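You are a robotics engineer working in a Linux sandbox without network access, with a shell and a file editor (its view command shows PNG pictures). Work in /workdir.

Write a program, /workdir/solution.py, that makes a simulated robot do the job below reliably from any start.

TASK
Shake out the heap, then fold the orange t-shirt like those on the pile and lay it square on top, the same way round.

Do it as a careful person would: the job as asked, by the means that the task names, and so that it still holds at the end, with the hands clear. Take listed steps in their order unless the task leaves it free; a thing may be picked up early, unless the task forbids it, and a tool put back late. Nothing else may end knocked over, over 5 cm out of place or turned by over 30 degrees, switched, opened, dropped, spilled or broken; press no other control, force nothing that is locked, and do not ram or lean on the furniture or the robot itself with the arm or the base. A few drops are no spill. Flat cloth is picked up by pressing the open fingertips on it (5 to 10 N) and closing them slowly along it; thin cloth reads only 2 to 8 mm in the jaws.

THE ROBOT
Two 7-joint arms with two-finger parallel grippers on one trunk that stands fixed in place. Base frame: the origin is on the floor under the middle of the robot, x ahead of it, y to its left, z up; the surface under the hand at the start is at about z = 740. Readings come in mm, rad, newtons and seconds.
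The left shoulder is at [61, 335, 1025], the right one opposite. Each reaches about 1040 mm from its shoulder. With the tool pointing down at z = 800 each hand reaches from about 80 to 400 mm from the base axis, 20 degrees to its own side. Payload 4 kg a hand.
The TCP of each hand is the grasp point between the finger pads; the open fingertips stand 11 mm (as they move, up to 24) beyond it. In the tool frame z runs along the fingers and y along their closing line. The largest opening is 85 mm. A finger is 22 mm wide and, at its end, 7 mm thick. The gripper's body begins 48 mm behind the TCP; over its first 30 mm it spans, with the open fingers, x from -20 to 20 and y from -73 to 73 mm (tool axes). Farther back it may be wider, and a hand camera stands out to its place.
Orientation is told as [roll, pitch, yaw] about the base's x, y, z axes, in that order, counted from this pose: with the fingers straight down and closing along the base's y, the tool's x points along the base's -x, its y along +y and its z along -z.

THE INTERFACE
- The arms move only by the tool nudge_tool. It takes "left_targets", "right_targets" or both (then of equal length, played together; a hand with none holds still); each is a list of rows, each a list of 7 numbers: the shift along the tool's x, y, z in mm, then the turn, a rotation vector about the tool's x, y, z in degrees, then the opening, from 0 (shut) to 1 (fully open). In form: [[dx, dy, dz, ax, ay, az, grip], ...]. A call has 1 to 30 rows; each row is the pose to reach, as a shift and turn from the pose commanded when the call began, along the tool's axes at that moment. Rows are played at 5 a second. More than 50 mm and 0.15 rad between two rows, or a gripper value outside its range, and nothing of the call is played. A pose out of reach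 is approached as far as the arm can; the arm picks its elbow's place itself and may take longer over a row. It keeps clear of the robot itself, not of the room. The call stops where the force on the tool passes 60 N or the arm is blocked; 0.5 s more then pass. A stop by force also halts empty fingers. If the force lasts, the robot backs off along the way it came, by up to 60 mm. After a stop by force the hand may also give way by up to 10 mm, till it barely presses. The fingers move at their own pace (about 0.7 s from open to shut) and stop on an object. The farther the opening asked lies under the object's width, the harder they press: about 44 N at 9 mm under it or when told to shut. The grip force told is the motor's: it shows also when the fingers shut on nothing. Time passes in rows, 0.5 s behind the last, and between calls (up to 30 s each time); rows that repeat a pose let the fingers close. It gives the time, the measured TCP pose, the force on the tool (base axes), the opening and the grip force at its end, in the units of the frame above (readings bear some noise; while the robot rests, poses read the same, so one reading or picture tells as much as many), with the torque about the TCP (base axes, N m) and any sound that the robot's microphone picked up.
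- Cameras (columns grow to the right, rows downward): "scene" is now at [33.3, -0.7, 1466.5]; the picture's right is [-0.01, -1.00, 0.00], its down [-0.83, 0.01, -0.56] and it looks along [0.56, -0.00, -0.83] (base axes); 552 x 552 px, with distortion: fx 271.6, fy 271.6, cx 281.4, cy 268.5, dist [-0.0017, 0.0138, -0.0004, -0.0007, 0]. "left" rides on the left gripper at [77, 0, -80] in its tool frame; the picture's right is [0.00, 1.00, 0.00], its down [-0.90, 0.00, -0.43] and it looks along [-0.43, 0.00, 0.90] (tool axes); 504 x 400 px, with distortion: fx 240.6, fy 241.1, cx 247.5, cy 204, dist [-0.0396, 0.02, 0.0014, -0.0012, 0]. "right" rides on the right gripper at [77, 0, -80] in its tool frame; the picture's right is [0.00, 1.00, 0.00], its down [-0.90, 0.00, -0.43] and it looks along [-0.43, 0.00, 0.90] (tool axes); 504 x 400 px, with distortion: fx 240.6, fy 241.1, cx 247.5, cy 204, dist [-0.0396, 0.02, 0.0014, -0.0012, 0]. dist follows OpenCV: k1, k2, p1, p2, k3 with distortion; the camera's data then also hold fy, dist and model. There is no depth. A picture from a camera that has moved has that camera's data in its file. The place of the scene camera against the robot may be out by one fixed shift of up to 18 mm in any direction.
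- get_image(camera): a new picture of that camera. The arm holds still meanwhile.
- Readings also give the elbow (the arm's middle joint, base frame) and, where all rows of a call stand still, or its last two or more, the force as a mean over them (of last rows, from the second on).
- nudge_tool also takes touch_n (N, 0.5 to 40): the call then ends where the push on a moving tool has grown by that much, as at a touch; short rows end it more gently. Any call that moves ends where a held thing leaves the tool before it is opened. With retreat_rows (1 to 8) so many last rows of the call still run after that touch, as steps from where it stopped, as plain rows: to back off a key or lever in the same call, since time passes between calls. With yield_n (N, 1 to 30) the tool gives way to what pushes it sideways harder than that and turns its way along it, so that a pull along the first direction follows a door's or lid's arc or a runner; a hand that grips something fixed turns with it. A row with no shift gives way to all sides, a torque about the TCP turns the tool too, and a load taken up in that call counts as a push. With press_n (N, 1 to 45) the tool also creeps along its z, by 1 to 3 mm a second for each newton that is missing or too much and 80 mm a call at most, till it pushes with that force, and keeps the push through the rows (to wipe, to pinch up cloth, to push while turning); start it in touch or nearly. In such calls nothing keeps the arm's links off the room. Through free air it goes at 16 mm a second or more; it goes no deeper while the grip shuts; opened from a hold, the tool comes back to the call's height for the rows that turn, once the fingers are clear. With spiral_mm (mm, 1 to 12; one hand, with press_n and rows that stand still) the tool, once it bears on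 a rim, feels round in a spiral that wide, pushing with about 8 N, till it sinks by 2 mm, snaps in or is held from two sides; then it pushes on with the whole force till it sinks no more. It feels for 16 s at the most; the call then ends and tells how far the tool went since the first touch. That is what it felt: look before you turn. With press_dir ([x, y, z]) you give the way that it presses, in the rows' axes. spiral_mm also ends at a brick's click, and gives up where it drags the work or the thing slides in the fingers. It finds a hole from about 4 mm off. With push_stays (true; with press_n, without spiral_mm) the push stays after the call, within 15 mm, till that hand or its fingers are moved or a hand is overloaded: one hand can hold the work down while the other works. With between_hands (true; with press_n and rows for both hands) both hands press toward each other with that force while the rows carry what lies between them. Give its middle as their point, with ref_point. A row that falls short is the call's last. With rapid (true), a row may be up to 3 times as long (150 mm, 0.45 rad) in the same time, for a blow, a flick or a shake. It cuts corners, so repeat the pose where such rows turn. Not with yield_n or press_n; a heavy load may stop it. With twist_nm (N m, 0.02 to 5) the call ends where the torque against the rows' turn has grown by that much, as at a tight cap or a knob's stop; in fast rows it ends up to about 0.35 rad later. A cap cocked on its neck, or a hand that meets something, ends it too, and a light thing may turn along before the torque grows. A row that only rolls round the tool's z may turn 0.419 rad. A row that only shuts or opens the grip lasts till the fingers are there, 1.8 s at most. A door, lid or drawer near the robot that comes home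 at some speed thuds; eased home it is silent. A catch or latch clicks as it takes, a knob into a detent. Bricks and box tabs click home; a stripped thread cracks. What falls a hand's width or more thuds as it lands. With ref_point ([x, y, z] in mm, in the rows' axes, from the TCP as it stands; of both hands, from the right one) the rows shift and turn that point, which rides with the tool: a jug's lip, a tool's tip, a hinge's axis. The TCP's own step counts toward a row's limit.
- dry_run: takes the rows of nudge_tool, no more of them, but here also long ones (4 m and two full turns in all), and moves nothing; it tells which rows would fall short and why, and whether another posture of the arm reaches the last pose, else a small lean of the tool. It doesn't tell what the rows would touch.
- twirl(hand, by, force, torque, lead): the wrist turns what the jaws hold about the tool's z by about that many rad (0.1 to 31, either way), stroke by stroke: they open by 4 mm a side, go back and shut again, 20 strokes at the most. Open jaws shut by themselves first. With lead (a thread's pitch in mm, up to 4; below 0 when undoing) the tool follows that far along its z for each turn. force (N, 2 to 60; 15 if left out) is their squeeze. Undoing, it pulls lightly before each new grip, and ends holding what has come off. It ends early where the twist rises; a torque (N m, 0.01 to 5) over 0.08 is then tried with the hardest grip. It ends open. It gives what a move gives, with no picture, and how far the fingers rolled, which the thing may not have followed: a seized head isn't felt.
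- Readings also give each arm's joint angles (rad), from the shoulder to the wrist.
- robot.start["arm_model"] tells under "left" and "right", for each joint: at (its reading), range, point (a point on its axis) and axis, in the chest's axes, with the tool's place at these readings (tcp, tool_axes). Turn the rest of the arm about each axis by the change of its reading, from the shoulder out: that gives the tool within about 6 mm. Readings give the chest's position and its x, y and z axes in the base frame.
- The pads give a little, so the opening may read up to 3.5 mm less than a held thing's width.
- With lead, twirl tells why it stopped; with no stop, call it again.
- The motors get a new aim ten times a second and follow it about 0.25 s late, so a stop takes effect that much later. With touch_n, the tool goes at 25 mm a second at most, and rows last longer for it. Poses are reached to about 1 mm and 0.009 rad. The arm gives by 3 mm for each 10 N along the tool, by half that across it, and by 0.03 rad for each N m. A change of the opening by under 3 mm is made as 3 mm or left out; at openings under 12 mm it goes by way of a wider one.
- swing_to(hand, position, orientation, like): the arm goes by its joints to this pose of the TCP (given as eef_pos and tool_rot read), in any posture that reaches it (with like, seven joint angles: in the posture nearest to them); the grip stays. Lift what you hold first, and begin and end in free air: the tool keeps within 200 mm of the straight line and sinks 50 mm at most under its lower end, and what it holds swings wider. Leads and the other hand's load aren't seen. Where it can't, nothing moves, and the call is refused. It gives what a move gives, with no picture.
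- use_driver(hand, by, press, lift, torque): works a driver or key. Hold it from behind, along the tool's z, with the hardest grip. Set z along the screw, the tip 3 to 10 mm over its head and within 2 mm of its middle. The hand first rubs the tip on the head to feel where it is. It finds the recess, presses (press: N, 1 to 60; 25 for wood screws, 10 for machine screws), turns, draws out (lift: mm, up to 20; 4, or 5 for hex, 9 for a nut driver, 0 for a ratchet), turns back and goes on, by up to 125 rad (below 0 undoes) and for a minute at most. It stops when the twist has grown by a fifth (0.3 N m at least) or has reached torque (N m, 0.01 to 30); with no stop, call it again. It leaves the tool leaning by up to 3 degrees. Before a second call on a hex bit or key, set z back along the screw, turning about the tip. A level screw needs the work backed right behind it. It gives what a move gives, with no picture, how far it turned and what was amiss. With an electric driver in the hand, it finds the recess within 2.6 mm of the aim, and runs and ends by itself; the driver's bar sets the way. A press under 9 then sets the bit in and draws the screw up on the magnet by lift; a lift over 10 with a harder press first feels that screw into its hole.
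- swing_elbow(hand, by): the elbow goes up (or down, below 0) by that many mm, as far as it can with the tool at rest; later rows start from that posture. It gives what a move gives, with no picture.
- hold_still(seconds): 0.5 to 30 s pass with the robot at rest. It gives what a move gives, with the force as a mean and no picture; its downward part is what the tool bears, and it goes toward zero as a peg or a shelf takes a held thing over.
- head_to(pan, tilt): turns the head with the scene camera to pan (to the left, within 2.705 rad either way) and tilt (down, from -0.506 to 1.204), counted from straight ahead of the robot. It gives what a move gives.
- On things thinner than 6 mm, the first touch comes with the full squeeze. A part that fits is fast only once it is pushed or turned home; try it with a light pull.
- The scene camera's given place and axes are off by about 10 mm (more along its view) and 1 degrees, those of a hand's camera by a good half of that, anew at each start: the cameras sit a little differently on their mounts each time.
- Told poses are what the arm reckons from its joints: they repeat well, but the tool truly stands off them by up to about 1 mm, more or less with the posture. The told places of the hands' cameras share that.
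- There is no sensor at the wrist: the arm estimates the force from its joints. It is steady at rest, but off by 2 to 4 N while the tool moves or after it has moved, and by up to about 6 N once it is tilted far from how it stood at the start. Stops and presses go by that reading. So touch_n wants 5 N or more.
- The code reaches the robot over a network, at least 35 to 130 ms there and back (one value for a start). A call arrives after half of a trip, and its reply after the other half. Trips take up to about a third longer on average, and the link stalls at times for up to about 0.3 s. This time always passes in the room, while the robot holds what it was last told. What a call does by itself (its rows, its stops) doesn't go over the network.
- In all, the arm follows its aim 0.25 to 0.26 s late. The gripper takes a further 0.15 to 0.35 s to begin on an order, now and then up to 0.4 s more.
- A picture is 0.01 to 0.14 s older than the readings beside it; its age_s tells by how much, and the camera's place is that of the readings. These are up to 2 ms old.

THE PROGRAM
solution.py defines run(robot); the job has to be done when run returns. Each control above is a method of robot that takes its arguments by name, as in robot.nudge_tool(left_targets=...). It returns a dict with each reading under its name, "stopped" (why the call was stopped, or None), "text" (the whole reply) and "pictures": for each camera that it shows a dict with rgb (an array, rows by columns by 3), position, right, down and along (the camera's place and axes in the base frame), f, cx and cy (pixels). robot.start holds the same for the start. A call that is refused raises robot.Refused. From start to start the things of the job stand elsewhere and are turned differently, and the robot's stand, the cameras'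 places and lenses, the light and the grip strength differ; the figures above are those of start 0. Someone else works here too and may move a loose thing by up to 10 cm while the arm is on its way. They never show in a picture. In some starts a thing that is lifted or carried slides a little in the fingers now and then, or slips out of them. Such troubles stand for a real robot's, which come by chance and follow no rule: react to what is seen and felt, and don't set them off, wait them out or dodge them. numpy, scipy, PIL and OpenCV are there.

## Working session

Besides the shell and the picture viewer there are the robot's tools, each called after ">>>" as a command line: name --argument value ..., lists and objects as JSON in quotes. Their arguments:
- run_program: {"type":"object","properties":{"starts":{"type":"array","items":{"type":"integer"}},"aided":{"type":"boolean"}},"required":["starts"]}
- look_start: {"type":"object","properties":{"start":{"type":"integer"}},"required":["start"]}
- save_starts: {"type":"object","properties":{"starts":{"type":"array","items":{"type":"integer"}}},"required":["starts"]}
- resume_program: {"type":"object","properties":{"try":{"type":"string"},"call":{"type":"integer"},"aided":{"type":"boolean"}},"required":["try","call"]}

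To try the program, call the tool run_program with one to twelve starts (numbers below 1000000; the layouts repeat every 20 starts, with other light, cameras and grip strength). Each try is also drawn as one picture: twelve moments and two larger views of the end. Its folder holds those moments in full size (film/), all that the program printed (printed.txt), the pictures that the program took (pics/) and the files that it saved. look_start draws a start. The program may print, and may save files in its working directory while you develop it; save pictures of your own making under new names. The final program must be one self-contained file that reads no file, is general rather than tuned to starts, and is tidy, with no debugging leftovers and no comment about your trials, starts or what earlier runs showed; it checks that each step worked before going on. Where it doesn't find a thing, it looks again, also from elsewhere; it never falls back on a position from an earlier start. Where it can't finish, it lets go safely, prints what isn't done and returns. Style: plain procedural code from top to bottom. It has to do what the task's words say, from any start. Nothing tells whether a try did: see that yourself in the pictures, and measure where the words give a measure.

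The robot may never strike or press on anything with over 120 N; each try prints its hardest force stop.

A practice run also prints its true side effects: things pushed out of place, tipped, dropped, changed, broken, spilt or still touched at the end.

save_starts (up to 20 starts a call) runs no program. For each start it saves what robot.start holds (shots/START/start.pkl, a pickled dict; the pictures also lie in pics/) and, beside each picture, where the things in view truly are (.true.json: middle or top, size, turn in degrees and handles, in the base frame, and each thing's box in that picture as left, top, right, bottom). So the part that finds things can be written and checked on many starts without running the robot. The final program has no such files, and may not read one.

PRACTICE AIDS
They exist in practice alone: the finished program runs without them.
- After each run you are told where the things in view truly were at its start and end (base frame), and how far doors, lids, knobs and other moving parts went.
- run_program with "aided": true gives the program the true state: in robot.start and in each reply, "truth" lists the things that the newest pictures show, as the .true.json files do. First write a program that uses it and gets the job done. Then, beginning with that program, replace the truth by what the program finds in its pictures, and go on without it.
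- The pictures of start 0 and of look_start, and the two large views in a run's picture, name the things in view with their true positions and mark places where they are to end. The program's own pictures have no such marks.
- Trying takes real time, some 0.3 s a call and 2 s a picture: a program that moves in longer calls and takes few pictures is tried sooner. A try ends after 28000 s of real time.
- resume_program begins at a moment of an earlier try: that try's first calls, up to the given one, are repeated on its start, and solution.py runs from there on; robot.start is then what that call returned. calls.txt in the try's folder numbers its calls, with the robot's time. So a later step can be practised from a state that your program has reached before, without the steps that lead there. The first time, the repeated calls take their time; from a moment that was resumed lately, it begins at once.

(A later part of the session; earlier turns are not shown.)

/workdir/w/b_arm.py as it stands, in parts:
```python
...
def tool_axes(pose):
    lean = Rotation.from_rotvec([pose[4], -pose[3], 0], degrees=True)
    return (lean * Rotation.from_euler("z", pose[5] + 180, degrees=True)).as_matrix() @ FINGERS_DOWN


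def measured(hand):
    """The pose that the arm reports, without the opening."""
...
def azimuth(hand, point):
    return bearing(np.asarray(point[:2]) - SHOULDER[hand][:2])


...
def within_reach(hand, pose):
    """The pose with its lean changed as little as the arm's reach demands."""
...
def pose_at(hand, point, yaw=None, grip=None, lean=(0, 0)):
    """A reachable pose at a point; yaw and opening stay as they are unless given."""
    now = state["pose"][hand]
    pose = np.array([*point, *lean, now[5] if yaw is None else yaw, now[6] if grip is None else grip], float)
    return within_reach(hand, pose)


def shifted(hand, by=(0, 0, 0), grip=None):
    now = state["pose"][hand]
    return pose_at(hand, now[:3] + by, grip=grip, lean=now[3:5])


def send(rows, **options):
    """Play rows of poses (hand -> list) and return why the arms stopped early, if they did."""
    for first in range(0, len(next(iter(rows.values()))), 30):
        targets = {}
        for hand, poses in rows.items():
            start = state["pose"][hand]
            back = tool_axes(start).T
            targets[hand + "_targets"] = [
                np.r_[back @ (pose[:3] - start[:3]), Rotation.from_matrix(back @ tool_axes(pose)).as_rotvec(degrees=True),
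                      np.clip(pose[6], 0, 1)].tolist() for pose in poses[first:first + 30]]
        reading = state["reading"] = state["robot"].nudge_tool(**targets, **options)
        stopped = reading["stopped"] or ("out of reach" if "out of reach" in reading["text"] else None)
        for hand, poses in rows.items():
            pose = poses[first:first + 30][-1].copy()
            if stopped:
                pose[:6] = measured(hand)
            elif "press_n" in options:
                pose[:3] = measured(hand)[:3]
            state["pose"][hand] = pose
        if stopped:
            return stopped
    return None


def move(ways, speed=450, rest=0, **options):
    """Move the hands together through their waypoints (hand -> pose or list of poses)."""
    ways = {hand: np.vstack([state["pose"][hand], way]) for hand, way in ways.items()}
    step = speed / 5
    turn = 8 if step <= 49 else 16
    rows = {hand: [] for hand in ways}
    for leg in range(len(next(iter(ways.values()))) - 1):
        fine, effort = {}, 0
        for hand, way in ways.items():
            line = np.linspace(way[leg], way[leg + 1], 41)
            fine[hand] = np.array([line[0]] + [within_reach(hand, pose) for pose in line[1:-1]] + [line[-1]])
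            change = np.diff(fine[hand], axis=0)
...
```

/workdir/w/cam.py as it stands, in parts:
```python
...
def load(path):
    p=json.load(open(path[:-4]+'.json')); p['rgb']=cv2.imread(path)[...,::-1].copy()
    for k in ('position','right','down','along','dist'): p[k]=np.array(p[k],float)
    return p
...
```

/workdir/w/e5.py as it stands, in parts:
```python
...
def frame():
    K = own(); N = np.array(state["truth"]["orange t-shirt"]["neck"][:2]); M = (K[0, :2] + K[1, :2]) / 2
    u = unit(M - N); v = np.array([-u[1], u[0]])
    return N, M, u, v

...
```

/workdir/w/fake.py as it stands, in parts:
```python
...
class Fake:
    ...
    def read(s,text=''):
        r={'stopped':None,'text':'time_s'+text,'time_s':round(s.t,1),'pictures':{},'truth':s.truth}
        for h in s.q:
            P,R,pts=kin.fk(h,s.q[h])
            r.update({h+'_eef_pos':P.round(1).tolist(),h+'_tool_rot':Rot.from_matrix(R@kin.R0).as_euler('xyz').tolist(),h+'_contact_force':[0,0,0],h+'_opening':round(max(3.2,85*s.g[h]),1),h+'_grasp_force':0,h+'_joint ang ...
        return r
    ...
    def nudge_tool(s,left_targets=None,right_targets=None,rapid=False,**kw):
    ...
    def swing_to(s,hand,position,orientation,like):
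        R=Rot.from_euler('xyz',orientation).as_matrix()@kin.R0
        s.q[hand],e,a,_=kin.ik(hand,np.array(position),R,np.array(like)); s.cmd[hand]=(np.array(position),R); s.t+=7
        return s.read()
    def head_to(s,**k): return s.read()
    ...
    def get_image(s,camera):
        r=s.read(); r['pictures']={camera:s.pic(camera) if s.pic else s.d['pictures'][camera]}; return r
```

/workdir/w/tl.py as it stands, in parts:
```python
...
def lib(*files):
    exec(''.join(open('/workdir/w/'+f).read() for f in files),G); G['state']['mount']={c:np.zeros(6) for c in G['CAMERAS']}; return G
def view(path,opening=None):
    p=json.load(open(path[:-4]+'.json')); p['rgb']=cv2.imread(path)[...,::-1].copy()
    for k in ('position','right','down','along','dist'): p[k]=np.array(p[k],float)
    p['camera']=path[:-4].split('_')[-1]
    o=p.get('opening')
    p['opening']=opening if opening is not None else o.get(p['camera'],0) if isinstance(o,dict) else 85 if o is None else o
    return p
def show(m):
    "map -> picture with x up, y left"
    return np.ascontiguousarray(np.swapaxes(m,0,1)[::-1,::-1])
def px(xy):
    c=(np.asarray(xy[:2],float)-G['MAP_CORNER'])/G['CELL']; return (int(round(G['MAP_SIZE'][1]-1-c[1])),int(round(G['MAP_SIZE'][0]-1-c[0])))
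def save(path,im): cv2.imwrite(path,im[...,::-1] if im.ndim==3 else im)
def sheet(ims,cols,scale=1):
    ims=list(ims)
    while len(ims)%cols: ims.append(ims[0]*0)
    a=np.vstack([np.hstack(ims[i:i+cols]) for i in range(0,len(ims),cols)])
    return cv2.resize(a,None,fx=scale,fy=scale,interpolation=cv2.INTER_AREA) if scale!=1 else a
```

View /workdir/w/t.png

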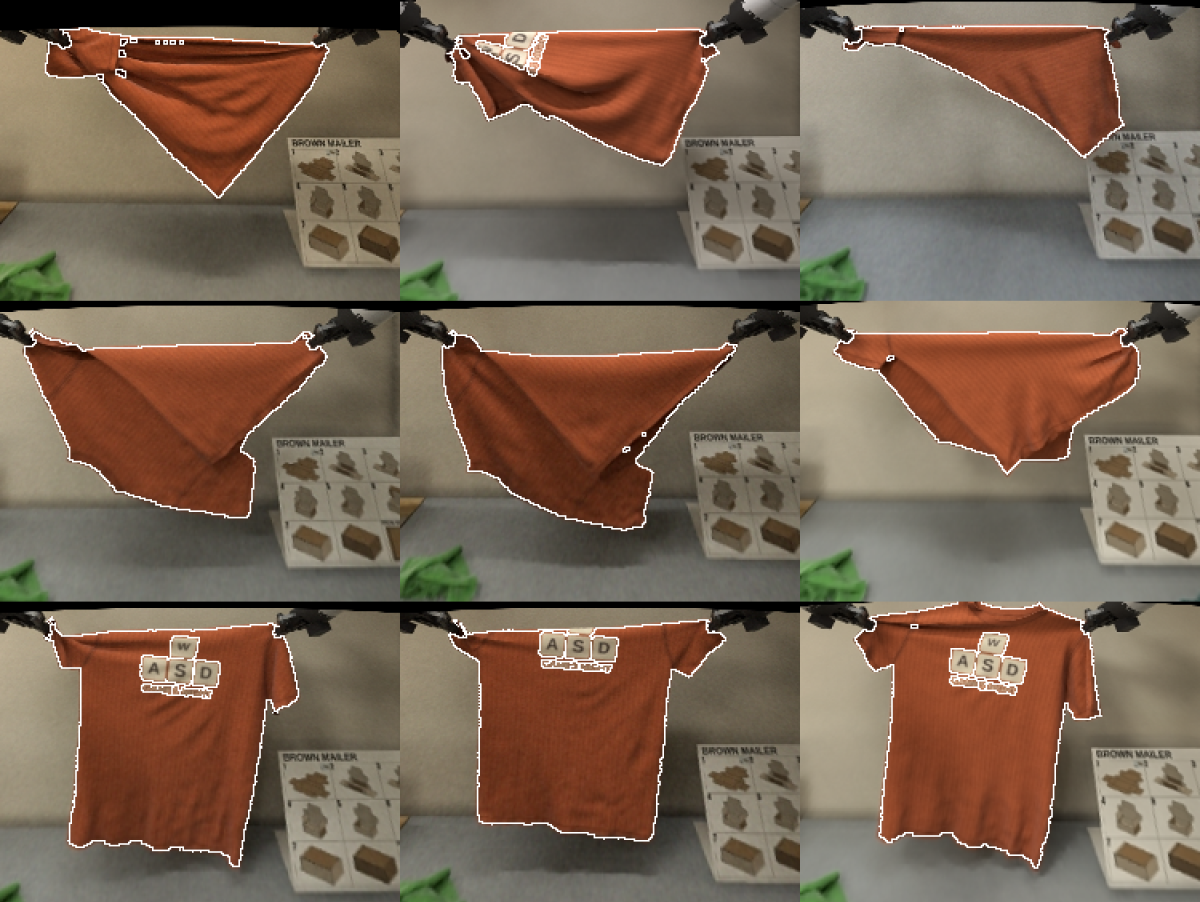

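```bash
cd /workdir/w; cat > t4.py <<'E'
from tl import *
g=lib('a_head.py','b_arm.py','c_eye.py'); np.set_printoptions(precision=0,suppress=True,linewidth=200)
ims=[]
for s in range(20):
    T=[]
    for f in glob.glob(f'/workdir/shots/{s}/pics/*.true.json'):
        t=json.load(open(f)); t=t if isinstance(t,list) else [v for v in t.values() if isinstance(v,list)][0]
        T+=[x for x in t if 'teal' in x['name']]
    v=view(glob.glob(f'/workdir/shots/{s}/pics/*right.png')[0],85); v2=view(glob.glob(f'/workdir/shots/{s}/pics/*scene.png')[0],85)
    im=show(np.maximum(0,g['from_above'](v2,v2['rgb'],777)))
    if T:
        t=T[0]; c=np.array(t['centre'][:2]); a=(t['yaw']+180)%180-90; w=np.array([np.cos(np.radians(a)),np.sin(np.radians(a))]); n=np.array([-w[1],w[0]])
        K=[(c+i*186*w+j*143*n) for i,j in ((1,1),(1,-1),(-1,-1),(-1,1))]
        print(s,c,t['yaw'],a,*K, end=' ')
        cv2.polylines(im,[np.array([px(k) for k in K])],True,(255,255,0),1)
    for vv in (v,v2):
        h=cv2.cvtColor(vv['rgb'],cv2.COLOR_RGB2HSV); m=(h[...,0]>70)&(h[...,0]<105)&(h[...,1]>90)
        m=cv2.erode(m.astype(np.uint8),np.ones((7,7)))>0
        if m.sum()>100: print(*np.percentile(h[m],[1,99],axis=0).T,end=' ')
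    print()
    ims.append(im[100:420,420:730])
save('t.png',sheet(ims,7,0.9))
E
python3 t4.py
```

```text
0 [ 468. -407.] -81.0 9.0 [ 629. -237.] [ 674. -519.] [ 307. -577.] [ 262. -295.] [79. 84.] [ 98. 132.] [57. 88.] [76. 83.] [ 94. 127.] [58. 96.] 
1 [ 409. -481.] -98.0 -8.0 [ 613. -365.] [ 573. -648.] [ 205. -597.] [ 245. -314.] [79. 85.] [ 96. 129.] [63. 89.] [81. 87.] [ 98. 136.] [56. 81.] 
2 [ 423. -502.] -99.0 -9.0 [ 629. -390.] [ 584. -672.] [ 217. -614.] [ 262. -332.] [85. 89.] [ 99. 135.] [ 73. 111.] [82. 88.] [ 96. 129.] [ 73. 109.] 
3 [ 493. -452.] -80.0 10.0 [ 651. -279.] [ 701. -561.] [ 335. -625.] [ 285. -343.] [80. 86.] [100. 139.] [61. 94.] [82. 87.] [ 98. 131.] [57. 85.] 
4 [ 485. -545.] -87.0 3.0 [ 663. -392.] [ 678. -678.] [ 307. -698.] [ 292. -412.] [89. 93.] [103. 158.] [49. 96.] [85. 88.] [ 96. 127.] [59. 89.] 
5 [ 429. -512.] -89.0 1.0 [ 612. -366.] [ 617. -652.] [ 246. -658.] [ 241. -372.] [87. 91.] [103. 139.] [ 65. 104.] [85. 93.] [ 99. 140.] [58. 96.] 
6 [ 483. -487.] -78.0 12.0 [ 635. -308.] [ 695. -588.] [ 331. -666.] [ 271. -386.] [83. 88.] [103. 137.] [ 64. 101.] [79. 88.] [ 94. 138.] [46. 83.] 
7 [ 497. -506.] -96.0 -6.0 [ 697. -383.] [ 667. -668.] [ 297. -629.] [ 327. -344.] [85. 89.] [ 97. 140.] [ 66. 109.] [83. 86.] [ 96. 124.] [ 77. 103.] 
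8 [ 506. -469.] -94.0 -4.0 [ 702. -339.] [ 682. -625.] [ 310. -599.] [ 330. -313.] [80. 86.] [ 96. 132.] [58. 95.] [82. 86.] [ 93. 120.] [ 72. 104.] 
[81. 85.] [ 98. 129.] [59. 89.] [74. 82.] [ 96. 132.] [56. 86.] 
10 [ 481. -508.] -89.0 1.0 [ 664. -362.] [ 669. -648.] [ 298. -654.] [ 293. -368.] [82. 86.] [100. 140.] [49. 81.] [80. 84.] [ 94. 123.] [60. 99.] 
11 [ 450. -528.] -84.0 6.0 [ 620. -366.] [ 650. -651.] [ 280. -690.] [ 250. -405.] [83. 88.] [ 97. 133.] [57. 89.] [81. 88.] [ 97. 136.] [56. 90.] 
12 [ 394. -401.] -86.0 4.0 [ 570. -245.] [ 590. -531.] [ 218. -557.] [ 198. -271.] [80. 85.] [101. 134.] [61. 97.] [79. 85.] [ 96. 128.] [ 68. 103.] 
13 [ 447. -470.] -80.0 10.0 [ 605. -297.] [ 655. -579.] [ 289. -643.] [ 239. -361.] [83. 86.] [ 96. 128.] [ 70. 101.] [82. 86.] [ 95. 126.] [ 85. 114.] 
14 [ 470. -463.] -102.0 -12.0 [ 682. -362.] [ 622. -642.] [ 258. -564.] [ 318. -284.] [87. 92.] [101. 142.] [68. 99.] [87. 90.] [ 96. 129.] [64. 92.] 
15 [ 476. -522.] -92.0 -2.0 [ 667. -386.] [ 657. -671.] [ 285. -658.] [ 295. -373.] [83. 90.] [101. 150.] [50. 83.] [83. 88.] [ 98. 134.] [58. 84.] 
16 [ 504. -395.] -101.0 -11.0 [ 714. -290.] [ 659. -571.] [ 294. -500.] [ 349. -219.] [79. 85.] [ 95. 127.] [ 68. 104.] [80. 84.] [ 95. 122.] [ 72. 101.] 
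[79. 86.] [ 96. 146.] [40. 89.] [77. 83.] [ 94. 123.] [56. 85.] 
18 [ 496. -471.] -106.0 -16.0 [ 714. -385.] [ 635. -660.] [ 278. -557.] [ 357. -282.] [83. 87.] [ 98. 132.] [63. 96.] [85. 88.] [ 97. 131.] [ 69. 100.] 
19 [ 484. -431.] -71.0 19.0 [ 613. -235.] [ 706. -506.] [ 355. -627.] [ 262. -356.] [79. 84.] [ 96. 126.] [ 71. 116.] [83. 87.] [ 98. 126.] [58. 95.] 
```

View /workdir/w/t.png

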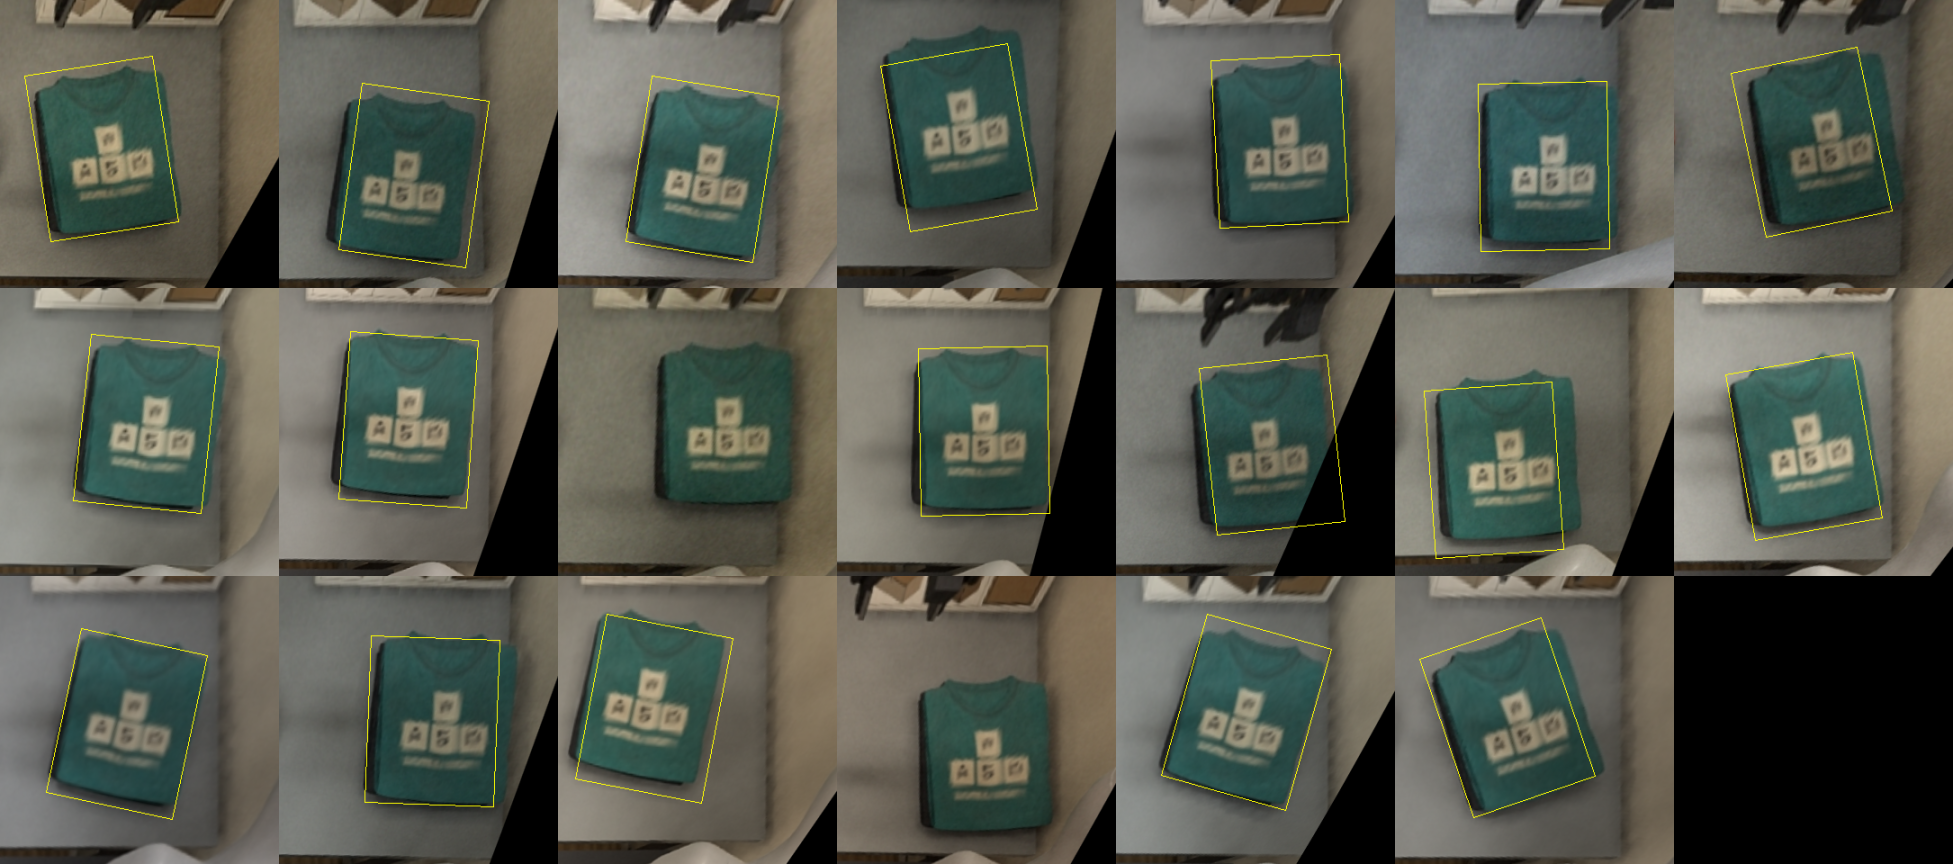

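```bash
cd /workdir/w; cat > a_head.py <<'E'
"""Shake out a heaped t-shirt, fold it like those on the pile and lay it on top of them.

Lengths are in mm and angles in degrees, in the robot's base frame. A hand's pose is the vector
[x, y, z, lean towards x, lean towards y, yaw, opening]; at yaw 0 the fingers close along y and
the hand's camera is on the far side. Cloth on the table is handled as an array of the xy points
that it covers.
"""
import cv2
import numpy as np
from scipy.ndimage import binary_fill_holes
from scipy.optimize import least_squares
from scipy.spatial.transform import Rotation

HANDS = LEFT, RIGHT = "left", "right"
CAMERAS = (LEFT, RIGHT, "scene")
SIDE = {LEFT: 1, RIGHT: -1}
OTHER = {LEFT: RIGHT, RIGHT: LEFT}
SHOULDER = {hand: np.array([61.0, 335.0 * SIDE[hand], 1025.0]) for hand in HANDS}
UPPER_ARM, FOREARM, HAND_LENGTH, JAW_TRAVEL = 421.0, 314.0, 310.0, 42.5
FINGERS_DOWN = np.diag([-1.0, 1.0, -1.0])
TABLE = 740.0
CELL, MAP_CORNER, MAP_SIZE = 2.0, np.array([120.0, -800.0]), (440, 730)
SHIRT_WIDTH, SHIRT_LENGTH = 470.0, 630.0

state = {}


class Trouble(Exception):
    """A step did not work."""


def unit(vector):
    vector = np.asarray(vector, float)
    return vector / max(np.linalg.norm(vector), 1e-9)


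def heading(angle):
    return np.array([np.cos(np.radians(angle)), np.sin(np.radians(angle))])


def bearing(vector):
    return np.degrees(np.arctan2(vector[1], vector[0]))


def wrap(angle, period=360):
    return (angle + period / 2) % period - period / 2
E
python3 - <<'E'
s=open('b_arm.py').read()
i=s.index('def shifted(')
s=s[:i]+'''def shifted(hand, by=(0, 0, 0), grip=None):
    now = state["pose"][hand]
    return pose_at(hand, now[:3] + by, grip=grip, lean=now[3:5])


def tip_offset(pose):
    """From the TCP to where the fingers would touch a level surface."""
    axes = tool_axes(pose)
    beyond = 24.5 - 13.5 * pose[6] ** 2.2
    edge = -np.clip(axes[2, 0] * 3, -1, 1) * 11 * axes[:, 0]
    return beyond * axes[:, 2] + edge - [0, 0, abs(axes[2, 1]) * (JAW_TRAVEL * pose[6] + 5)]


def tips(hand):
    return state["pose"][hand][:3] + tip_offset(state["pose"][hand])


def tips_at(hand, point, yaw=None, grip=None, lean=(0, 0)):
    """A reachable pose that has the fingertips, not the TCP, at a point."""
    pose = pose_at(hand, point, yaw, grip, lean)
    pose[:3] -= tip_offset(pose)
    return pose


def span():
    return np.linalg.norm(tips(LEFT) - tips(RIGHT))


def abreast(stops, apart, angle=0):
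    """Ways that keep the hands side by side while the point between them visits the stops."""
    return {hand: [tips_at(hand, np.add(stop, [*(SIDE[hand] * apart / 2 * heading(angle + 90)), 0]), angle) for stop in stops]
            for hand in HANDS}


def joined(*ways):
    return {hand: [pose for way in ways for pose in way[hand]] for hand in ways[0]}


def send(rows, **options):
    """Play rows of poses (hand -> list) and return why the arms stopped early, if they did."""
    stopped = None
    for first in range(0, len(next(iter(rows.values()))), 30):
        targets = {}
        for hand, poses in rows.items():
            start = state["pose"][hand]
            back = tool_axes(start).T
            targets[hand + "_targets"] = [
                np.r_[back @ (pose[:3] - start[:3]), Rotation.from_matrix(back @ tool_axes(pose)).as_rotvec(degrees=True),
                      np.clip(pose[6], 0, 1)].tolist() for pose in poses[first:first + 30]]
        reading = state["reading"] = state["robot"].nudge_tool(**targets, **options)
        stopped = reading["stopped"] or ("out of reach" if "out of reach" in reading["text"] else None)
        for hand, poses in rows.items():
            known = 6 if stopped else 3
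            state["pose"][hand] = np.r_[measured(hand)[:known], poses[first:first + 30][-1][known:]]
        state["held"] = [hand for hand in state["held"] if reading[hand + "_opening"] > 0.7]
        if stopped:
            break
    return stopped


def play(ways, speed, rest=0, **options):
    """Move the hands together through their waypoints (hand -> pose or list of poses)."""
    ways = {hand: np.vstack([state["pose"][hand], way]) for hand, way in ways.items()}
    step = speed / 5
    turn = 7.5 if step <= 48 else 14
    rows = {hand: [] for hand in ways}
    for leg in range(len(next(iter(ways.values()))) - 1):
        fine, effort = {}, 0
        for hand, way in ways.items():
            line = np.linspace(way[leg], way[leg + 1], 21)
            fine[hand] = np.array([line[0]] + [within_reach(hand, pose) for pose in line[1:-1]] + [line[-1]])
            change = np.diff(fine[hand], axis=0)
            rotation = np.linalg.norm(change[:, 3:5], axis=1) + np.abs(change[:, 5])
            effort = np.maximum(effort, np.maximum(np.linalg.norm(change[:, :3], axis=1) / step, rotation / turn))
        clock = np.r_[0, np.cumsum(effort + 1e-6)]
        ticks = np.linspace(0, clock[-1], int(np.ceil(clock[-1])) + 1)[1:]
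        for hand in ways:
            rows[hand] += list(np.array([np.interp(ticks, clock, column) for column in fine[hand].T]).T)
    if step > 48:
        options["rapid"] = True
    return send({hand: poses + poses[-1:] * rest for hand, poses in rows.items()}, **options)


def move(ways, speed=500, rest=0):
    """Like play, but the hands must arrive and still hold what they held."""
    held = list(state["held"])
    stopped = play(ways, speed, rest)
    if stopped == "out of reach":
        goals = {hand: np.atleast_2d(way)[-1] for hand, way in ways.items()}
        play(goals, speed, rest)
        if all(np.linalg.norm(goal[:3] - state["pose"][hand][:3]) < 30 for hand, goal in goals.items()):
            stopped = None
    if state["held"] != held:
        raise Trouble("the shirt slipped out of the fingers")
    if stopped:
        raise Trouble(f"an arm was stopped: {stopped}")


def swing(hand, pose):
    """Go to a pose by the joints, into the posture with the elbow up."""
    direction = np.radians(azimuth(hand, pose))
    like = [-SIDE[hand] * direction, 0.3, 0, 1.5, 0, 1.3, -SIDE[hand] * (np.radians(pose[5]) - direction)]
    orientation = Rotation.from_matrix(tool_axes(pose) @ FINGERS_DOWN).as_euler("xyz")
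    state["reading"] = state["robot"].swing_to(hand=hand, position=pose[:3].tolist(), orientation=orientation.tolist(),
                                               like=[float(angle) for angle in like])
    state["pose"][hand] = pose
    state["pose"][hand] = np.r_[measured(hand), state["reading"][hand + "_opening"] / (2 * JAW_TRAVEL)]


def pinch_pose(hand, point, yaw, width, lean=0):
    """Open fingertips at a point, both equally low: the tool leans only across their closing line."""
    ahead = heading(yaw)
    leans = sorted(np.arange(-60, 61, 2), key=lambda other: abs(other - lean))
    poses = (tips_at(hand, point, yaw, width, other * ahead) for other in leans)
    return next((pose for pose in poses if abs(pose[3:5] @ heading(yaw + 90)) < 0.3), tips_at(hand, point, yaw, width))


def pinch(poses, anchors=None):
    """Press the fingertips on the cloth and shut them. The finger that an anchor points to stays put."""
    move({hand: [within_reach(hand, pose + [0, 0, height, 0, 0, 0, 0]) for height in (85, 40, 14)] + [pose]
          for hand, pose in poses.items()})
    rows = {}
    for hand, pose in poses.items():
        start = state["pose"][hand]
        travel = np.r_[(anchors or {}).get(hand, np.zeros(2)) * JAW_TRAVEL * pose[6], 0, 0, 0, 0, -pose[6]]
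        shares = [0] * 5 + ([0.25, 0.5, 0.75, 1, 1] if anchors else [0.5, 1])
        rows[hand] = [start + share * travel for share in shares]
    down = unit(sum(-tool_axes(pose)[2] for pose in poses.values()))
    send(rows, press_n=7, press_dir=down.tolist())
    state["held"] += [hand for hand in poses if 0.7 < state["reading"][hand + "_opening"]]
    if not set(poses) <= set(state["held"]):
        raise Trouble("a pinch caught no cloth")


def let_go(hands, opening=0.5):
    state["held"] = [hand for hand in state["held"] if hand not in hands]
    send({hand: [np.r_[state["pose"][hand][:6], opening]] for hand in hands})
'''
open('b_arm.py','w').write(s)
E
cat > c_eye.py <<'E'


# ---------------------------------------------------------------- cameras

def labelled(view, camera):
    return dict(view, camera=camera, opening=state["reading"].get(camera + "_opening", 0))


def picture(camera):
    return labelled(state["robot"].get_image(camera=camera)["pictures"][camera], camera)


def placed(view, fix=None):
    """Place and axes of a view's camera, corrected for the way it sits on its mount."""
    fix = state["mount"][view["camera"]] if fix is None else fix
    axes = np.array([view["right"], view["down"], view["along"]], float)
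    return view["position"] + fix[:3] @ axes, Rotation.from_rotvec(fix[3:], degrees=True).as_matrix() @ axes


def sampled(view, image, points):
    """What an image from a view shows at a grid of points in space."""
    origin, axes = placed(view)
    local = ((points - origin) @ axes.T).astype(np.float32)
    x, y = np.moveaxis(local[..., :2] / np.maximum(local[..., 2:], 1e-3), -1, 0).clip(-1.7, 1.7)
    k1, k2, p1, p2, k3 = map(float, view["dist"])
    r2 = x * x + y * y
    scale = 1 + r2 * (k1 + r2 * (k2 + r2 * k3))
    columns = view["f"] * (x * scale + 2 * p1 * x * y + p2 * (r2 + 2 * x * x)) + view["cx"]
    rows = view["fy"] * (y * scale + 2 * p2 * x * y + p1 * (r2 + 2 * y * y)) + view["cy"]
    return cv2.remap(image, np.float32(columns), np.float32(rows), cv2.INTER_LINEAR)


def map_xy(cells):
    """Table coordinates of (column, row) cells of the map."""
    return MAP_CORNER + CELL * np.asarray(cells, float)


def from_above(view, image, level):
    """An image from a view as a map of the table at a level: columns run along x, rows along y."""
    cells = np.stack(np.meshgrid(np.arange(MAP_SIZE[0]), np.arange(MAP_SIZE[1])), -1)
    return sampled(view, image, np.dstack([map_xy(cells), np.full(cells.shape[:2], level)]))


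def unhidden(view):
    """The part of a picture that the camera's own gripper cannot hide."""
    free = np.ones(view["rgb"].shape[:2], np.uint8)
    if view["camera"] in HANDS:
        half = 0.12 + 0.0046 * view["opening"]
        outline = np.array([[-half, 0.06], [half, 0.06], [half + 0.1, 0.28], [half + 0.24, 0.28], [1.2, 0.72], [1.2, 1.2]])
        outline = np.vstack([outline, outline[:1:-1] * [-1, 1]])
        cv2.fillPoly(free, [np.int32(outline * view["f"] + [view["cx"], view["cy"]])], 0)
    return free


def orange(view):
    return cv2.inRange(cv2.cvtColor(view["rgb"], cv2.COLOR_RGB2HSV), (2, 125, 30), (13, 255, 255)) // 255


def teal(view):
    return cv2.inRange(cv2.cvtColor(view["rgb"], cv2.COLOR_RGB2HSV), (68, 70, 32), (100, 255, 255)) // 255


def largest_patch(mask):
    """The largest patch of a mask with its holes filled, and how many cells the holes had."""
    count, labels, stats, _ = cv2.connectedComponentsWithStats(cv2.morphologyEx(np.uint8(mask), cv2.MORPH_OPEN, np.ones((3, 3))))
    if count < 2 or stats[1:, cv2.CC_STAT_AREA].max() < 300:
        raise Trouble("the cloth is not in view")
    patch = labels == 1 + stats[1:, cv2.CC_STAT_AREA].argmax()
    filled = binary_fill_holes(patch)
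    return filled, cv2.morphologyEx(np.uint8(filled & ~patch), cv2.MORPH_OPEN, np.ones((4, 4))).sum()


def cloth_on_table(views, colour=orange, level=TABLE + 4, agreement=0.5):
    """The points that a cloth covers, and whether its print shows."""
    seen = votes = 0
    for view in views:
        weight = np.float32(unhidden(view)) * (3 if view["camera"] in HANDS else 1)
        seen = seen + from_above(view, weight, level)
        votes = votes + from_above(view, weight * colour(view), level)
    patch, holes = largest_patch(votes > agreement * seen + 1e-3)
    return map_xy(np.argwhere(patch)[:, ::-1]), holes * CELL ** 2 > 3000


def cloth_in_air(x):
    """The (y, z) points of the shirt's outline as it hangs at x, and whether its print shows."""
    view = picture("scene")
    ys, zs = np.meshgrid(np.arange(-600, 600, CELL), np.arange(TABLE - 60, 1600, CELL))
    patch, holes = largest_patch(sampled(view, orange(view), np.dstack([np.full(ys.shape, x), ys, zs])))
    return np.c_[ys[patch], zs[patch]], holes * CELL ** 2 > 3000


def landmarks(views):
    """Spots on and near the table that several views show, as rays in each camera's own axes."""
    level, half, search = TABLE + 30, 11, 22
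    maps, usable = [], []
    for view in views:
        maps.append(cv2.GaussianBlur(from_above(view, cv2.cvtColor(view["rgb"], cv2.COLOR_RGB2GRAY), level), (0, 0), 1.2))
        still = unhidden(view) & (1 - cv2.dilate(orange(view), np.ones((5, 5))))
        usable.append(cv2.erode(from_above(view, still, level), np.ones((2 * half + 1,) * 2), borderValue=0))
        usable[-1][:, int((750 - MAP_CORNER[0]) / CELL):] = 0
    padded = [np.pad(image, half + search) for image in maps]
    tracks = []
    for first in [index for index, view in enumerate(views) if view["camera"] in HANDS]:
        corners = cv2.goodFeaturesToTrack(maps[first], 40, 0.02, 12, mask=usable[first], blockSize=11)
        for column, row in [] if corners is None else np.int32(corners[:, 0]):
            patch = padded[first][row + search:, column + search:][:2 * half + 1, :2 * half + 1]
            track = np.zeros((len(views), 3))
            for index, view in enumerate(views):
                window = padded[index][row:, column:][:2 * (half + search) + 1, :2 * (half + search) + 1]
                score = cv2.matchTemplate(window, patch, cv2.TM_CCOEFF_NORMED)
                _, best, _, (x, y) = cv2.minMaxLoc(score)
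                cell = np.array([column + x - search, row + y - search])
                if best < 0.88 or min(x, y) == 0 or max(x, y) == 2 * search or (cell < 0).any() or (cell >= MAP_SIZE).any():
                    continue
                peak = [(line[0] - line[2]) / (2 * (line[0] + line[2]) - 4 * line[1] - 1e-9)
                        for line in (score[y, x - 1:x + 2], score[y - 1:y + 2, x])]
                if usable[index][cell[1], cell[0]] and cv2.circle(score, (x, y), 7, 0, -1).max() < best - 0.06:
                    origin, axes = placed(view)
                    track[index] = axes @ unit(np.r_[map_xy(cell + peak), level] - origin)
            if track.any(axis=1).sum() >= 3:
                tracks.append(track)
    return np.reshape(tracks, (-1, len(views), 3))


def meeting_points(views, tracks, mount):
    """Where the rays of each landmark meet, and by how much each of them misses that point."""
    origins, axes = map(np.array, zip(*[placed(view, mount[view["camera"]]) for view in views]))
    rays = np.einsum("tvi,vij->tvj", tracks, axes)
    across = tracks.any(axis=2)[..., None, None] * np.eye(3) - rays[..., None] * rays[..., None, :]
    points = np.linalg.solve(across.sum(axis=1), np.einsum("tvij,vj->ti", across, origins)[..., None])[..., 0]
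    return points, np.einsum("tvij,tvj->tvi", across, points[:, None] - origins)


def calibrate(views):
    """Find how the cameras sit on their mounts, so that all views agree; returns the landmarks."""
    spread = np.array([[3.5] * 3 + [0.35] * 3] * 2 + [[9] * 3 + [0.6] * 3])

    def mount(scaled):
        return dict(zip(CAMERAS, scaled.reshape(3, 6) * spread))

    def misfit(scaled):
        return np.r_[meeting_points(views, tracks, mount(scaled))[1].ravel(), 1.5 * scaled]

    tracks, guess = landmarks(views), np.zeros(18)
    for limit in (35, 8, 4, 2.5):
        points, misses = meeting_points(views, tracks, mount(guess))
        tracks = tracks[(np.linalg.norm(misses, axis=2) < limit).all(axis=1) & (abs(points[:, 2] - TABLE - 40) < 80)]
        guess = least_squares(misfit, guess, loss="soft_l1", max_nfev=12).x
    state["mount"] = mount(guess)
    return meeting_points(views, tracks, state["mount"])[0]


# ---------------------------------------------------------------- shapes

def local(points, origin, angle):
    """Coordinates along and to the left of a line."""
    return ((points - origin) @ np.array([heading(angle), heading(angle + 90)]).T).T


def placed_on(origin, angle, along, across):
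    return origin + along * heading(angle) + across * heading(angle + 90)


def slices(points, origin, angle, start, stop):
    """Cuts across a line, every 20 mm: their places along it and their right and left ends."""
    along, across = local(points, origin, angle)
    cuts = [(place, across[abs(along - place) < 4]) for place in np.arange(start, stop, 20)]
    cuts = [(place, cut.min(), cut.max()) for place, cut in cuts if len(cut)]
    if len(cuts) < 3:
        raise Trouble("the cloth is too short")
    return np.array(cuts).T


def fitted(origin, angle, along, across):
    """The straight line through points that are given against another line."""
    slope, offset = np.polyfit(along, across, 1)
    return placed_on(origin, angle, 0, offset), angle + np.degrees(np.arctan(slope))


def rectangle(points, angle):
    """Middle, direction, length and width of a cloth with straight sides that lies about along an angle."""
    middle = points.mean(axis=0)
    for _ in range(3):
        along, _ = local(points, middle, angle)
        places, right, left = slices(points, middle, angle, along.min() + 70, along.max() - 60)
        middle, angle = fitted(middle, angle, places, (right + left) / 2)
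    along, _ = local(points, middle, angle)
    return placed_on(middle, angle, (along.min() + along.max()) / 2, 0), angle, np.ptp(along), np.median(left - right)


def extremity(points, direction):
    """A spot just inside the cloth where it reaches farthest in a direction."""
    tip = points[np.argmax(points @ direction)]
    return points[np.linalg.norm(points - tip, axis=1) < 32].mean(axis=0)


def find_hem(points):
    """The direction in which the cloth ends in a square edge as wide as the shirt, and that edge's corners."""
    sparse, depth = points[::7], 160
    best, found = 0.87, None
    for angle in range(-180, 180, 2):
        along, across = local(sparse, 0, angle)
        band = across[along > along.max() - depth]
        fill = len(band) * 7 * CELL ** 2 / (depth * np.ptp(band) + 1)
        if abs(np.ptp(band) - SHIRT_WIDTH + 10) < 50 and fill > best:
            best, found = fill, angle
    if found is None:
        return None
    along, across = local(points, 0, found)
    band = along > along.max() - depth
    return found, [points[band][np.argmax((along + side * across)[band])] for side in (1, -1)]


def lies_flat(points, hem):
    """The shirt's middle line, from the hem, if it lies spread out with the hem at the far side."""
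    angle, corners = hem
    origin = np.mean(corners, axis=0)
    if abs(angle) > 15:
        return None
    places, right, left = slices(points, origin, angle, -320, -50)
    origin, angle = fitted(origin, angle, places, (right + left) / 2)
    along, across = local(points, origin, angle)
    shoulders = [along[abs(across - side * 135) < 10].min() for side in (1, -1)]
    if min(left - right) < SHIRT_WIDTH - 35 or np.ptp(along) < SHIRT_LENGTH - 30 or max(shoulders) > along.min() + 60:
        return None
    return origin, angle
E
cat > d_open.py <<'E'


# ---------------------------------------------------------------- looking round

def wake_up(robot):
    """Bring the arms into their working posture, calibrate the cameras and find the pile."""
    state.update(robot=robot, reading=robot.start, pose={}, held=[], mount={camera: np.zeros(6) for camera in CAMERAS})
    for hand in HANDS:
        state["pose"][hand] = np.r_[measured(hand), 1]
    views = [labelled(robot.start["pictures"][hand], hand) for hand in HANDS]
    robot.head_to(pan=0, tilt=0.78)
    swing(LEFT, pose_at(LEFT, [430, 400, 1220], 0))
    swing(RIGHT, pose_at(RIGHT, [430, -300, 1220], 0))
    for left, right, yaw in ((400, 100, 0), (-120, -420, 0), (470, -470, 90)):
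        move({hand: pose_at(hand, [420, y, 1220], -SIDE[hand] * yaw, 0) for hand, y in zip(HANDS, (left, right))}, rest=1)
        views += [picture(hand) for hand in HANDS]
    views.append(picture("scene"))
    marks = calibrate(views)
    pile, _ = cloth_on_table(views[-2:], teal, TABLE + 38)
    on_pile = marks[np.linalg.norm(marks[:, :2] - pile.mean(axis=0), axis=1) < 110, 2]
    state["pile top"] = np.median(on_pile) if len(on_pile) > 2 else TABLE + 38
    state["pile"] = rectangle(pile, 0)
    state["lane"] = np.clip(pile[:, 1].max() + 300, 35, 80)


def look_at_pile():
    """Pictures of the pile from right above it."""
    middle = state["pile"][0]
    move({LEFT: [shifted(LEFT, (0, 0, 60)), pose_at(LEFT, [450, 200, 1150], 0)],
          RIGHT: [shifted(RIGHT, (0, 0, 60)), pose_at(RIGHT, [middle[0] - 30, middle[1], 1300], 0, 0, (15, 0))]}, rest=1)
    return [picture(RIGHT)]


def survey():
    """Pictures of the table's middle, with the empty hands raised."""
    move({hand: [shifted(hand, (0, 0, 30)), shifted(hand, (0, 0, 90)),
                 pose_at(hand, [480, state["lane"] + SIDE[hand] * 150, 1280], 0, 0, (25, 0))] for hand in HANDS}, 600, rest=1)
    return [picture(camera) for camera in CAMERAS]


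def level_at(point):
    """The height of what the cloth lies on at a point."""
    middle, angle, length, width = state["pile"]
    along, across = local(point, middle, angle)
    return state["pile top"] if abs(along) < length / 2 + 30 and abs(across) < width / 2 + 30 else TABLE


# ---------------------------------------------------------------- shaking out

def shake(hands, stroke):
    move({hand: [shifted(hand, np.multiply(stroke, share)) for share in (1, 1, 0, 0, 1, 1, 0)] for hand in hands}, 720, rest=4)


def take_heap(views):
    """Pinch the lying shirt where it sticks out farthest."""
    points, _ = cloth_on_table(views, agreement=0.9)
    free = points[(abs(points[:, 1] - state["lane"]) < 240) & (abs(points[:, 0] - 540) < 270)]
    if len(free) < 500:
        free = points
    outward = free - points.mean(axis=0)
    direction = unit(outward[np.argmax(np.linalg.norm(outward, axis=1))])
    spot = extremity(free, direction) - 8 * direction
    hand = LEFT if spot[1] > 0 else RIGHT
    yaw = np.clip(azimuth(hand, spot), -45, 45)
    move({OTHER[hand]: pose_at(OTHER[hand], [430, -SIDE[hand] * 380, 1150], 0)})
    pinch({hand: pinch_pose(hand, [*spot, level_at(spot) + 16], yaw, 0.6)})


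def take_end(hand, direction):
    """Pinch the end of the shirt that trails on the table below the hand's camera."""
    points, _ = cloth_on_table([picture(hand)], level=TABLE + 8)
    spot = extremity(points, direction)
    pinch({hand: pinch_pose(hand, [*spot, level_at(spot) + 12], 0, 0.5)})


def take_lowest(holder):
    """Shake the shirt from one hand, trail its lowest end over the table and pinch that with the other."""
    hand, side = OTHER[holder], -SIDE[holder]
    x, y, top = 480, state["lane"] + side * 90, 1540
    park = pose_at(hand, [430, y + side * 300, 1150], 0, 0.5)
    move({holder: [shifted(holder, (0, 0, 80)), tips_at(holder, [x, y - side * 100, max(1250, tips(holder)[2])], 0),
                   tips_at(holder, [x, y, top], 0)],
          hand: [shifted(hand, (0, 0, 80)), park, park]}, 600)
    shake([holder], (0, 0, -110))
    length = top - cloth_in_air(x)[0][:, 1].min()
    laid = np.clip(length - 150, 80, 260)
    move({holder: [tips_at(holder, [x, y, TABLE + length + 30]),
                   tips_at(holder, [x, y - side * (laid + 90), max(TABLE + length - laid, TABLE + 100)])],
          hand: [park, pose_at(hand, [x - 60, y + side * 40, 1200], 0, 0, (8, 0))]}, 380, rest=1)
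    take_end(hand, [0, side])


def hold_up():
    """Stretch and shake the shirt between both hands; returns its outline and whether its print shows."""
    x, top, apart = 660, 1410, 0.98 * span()
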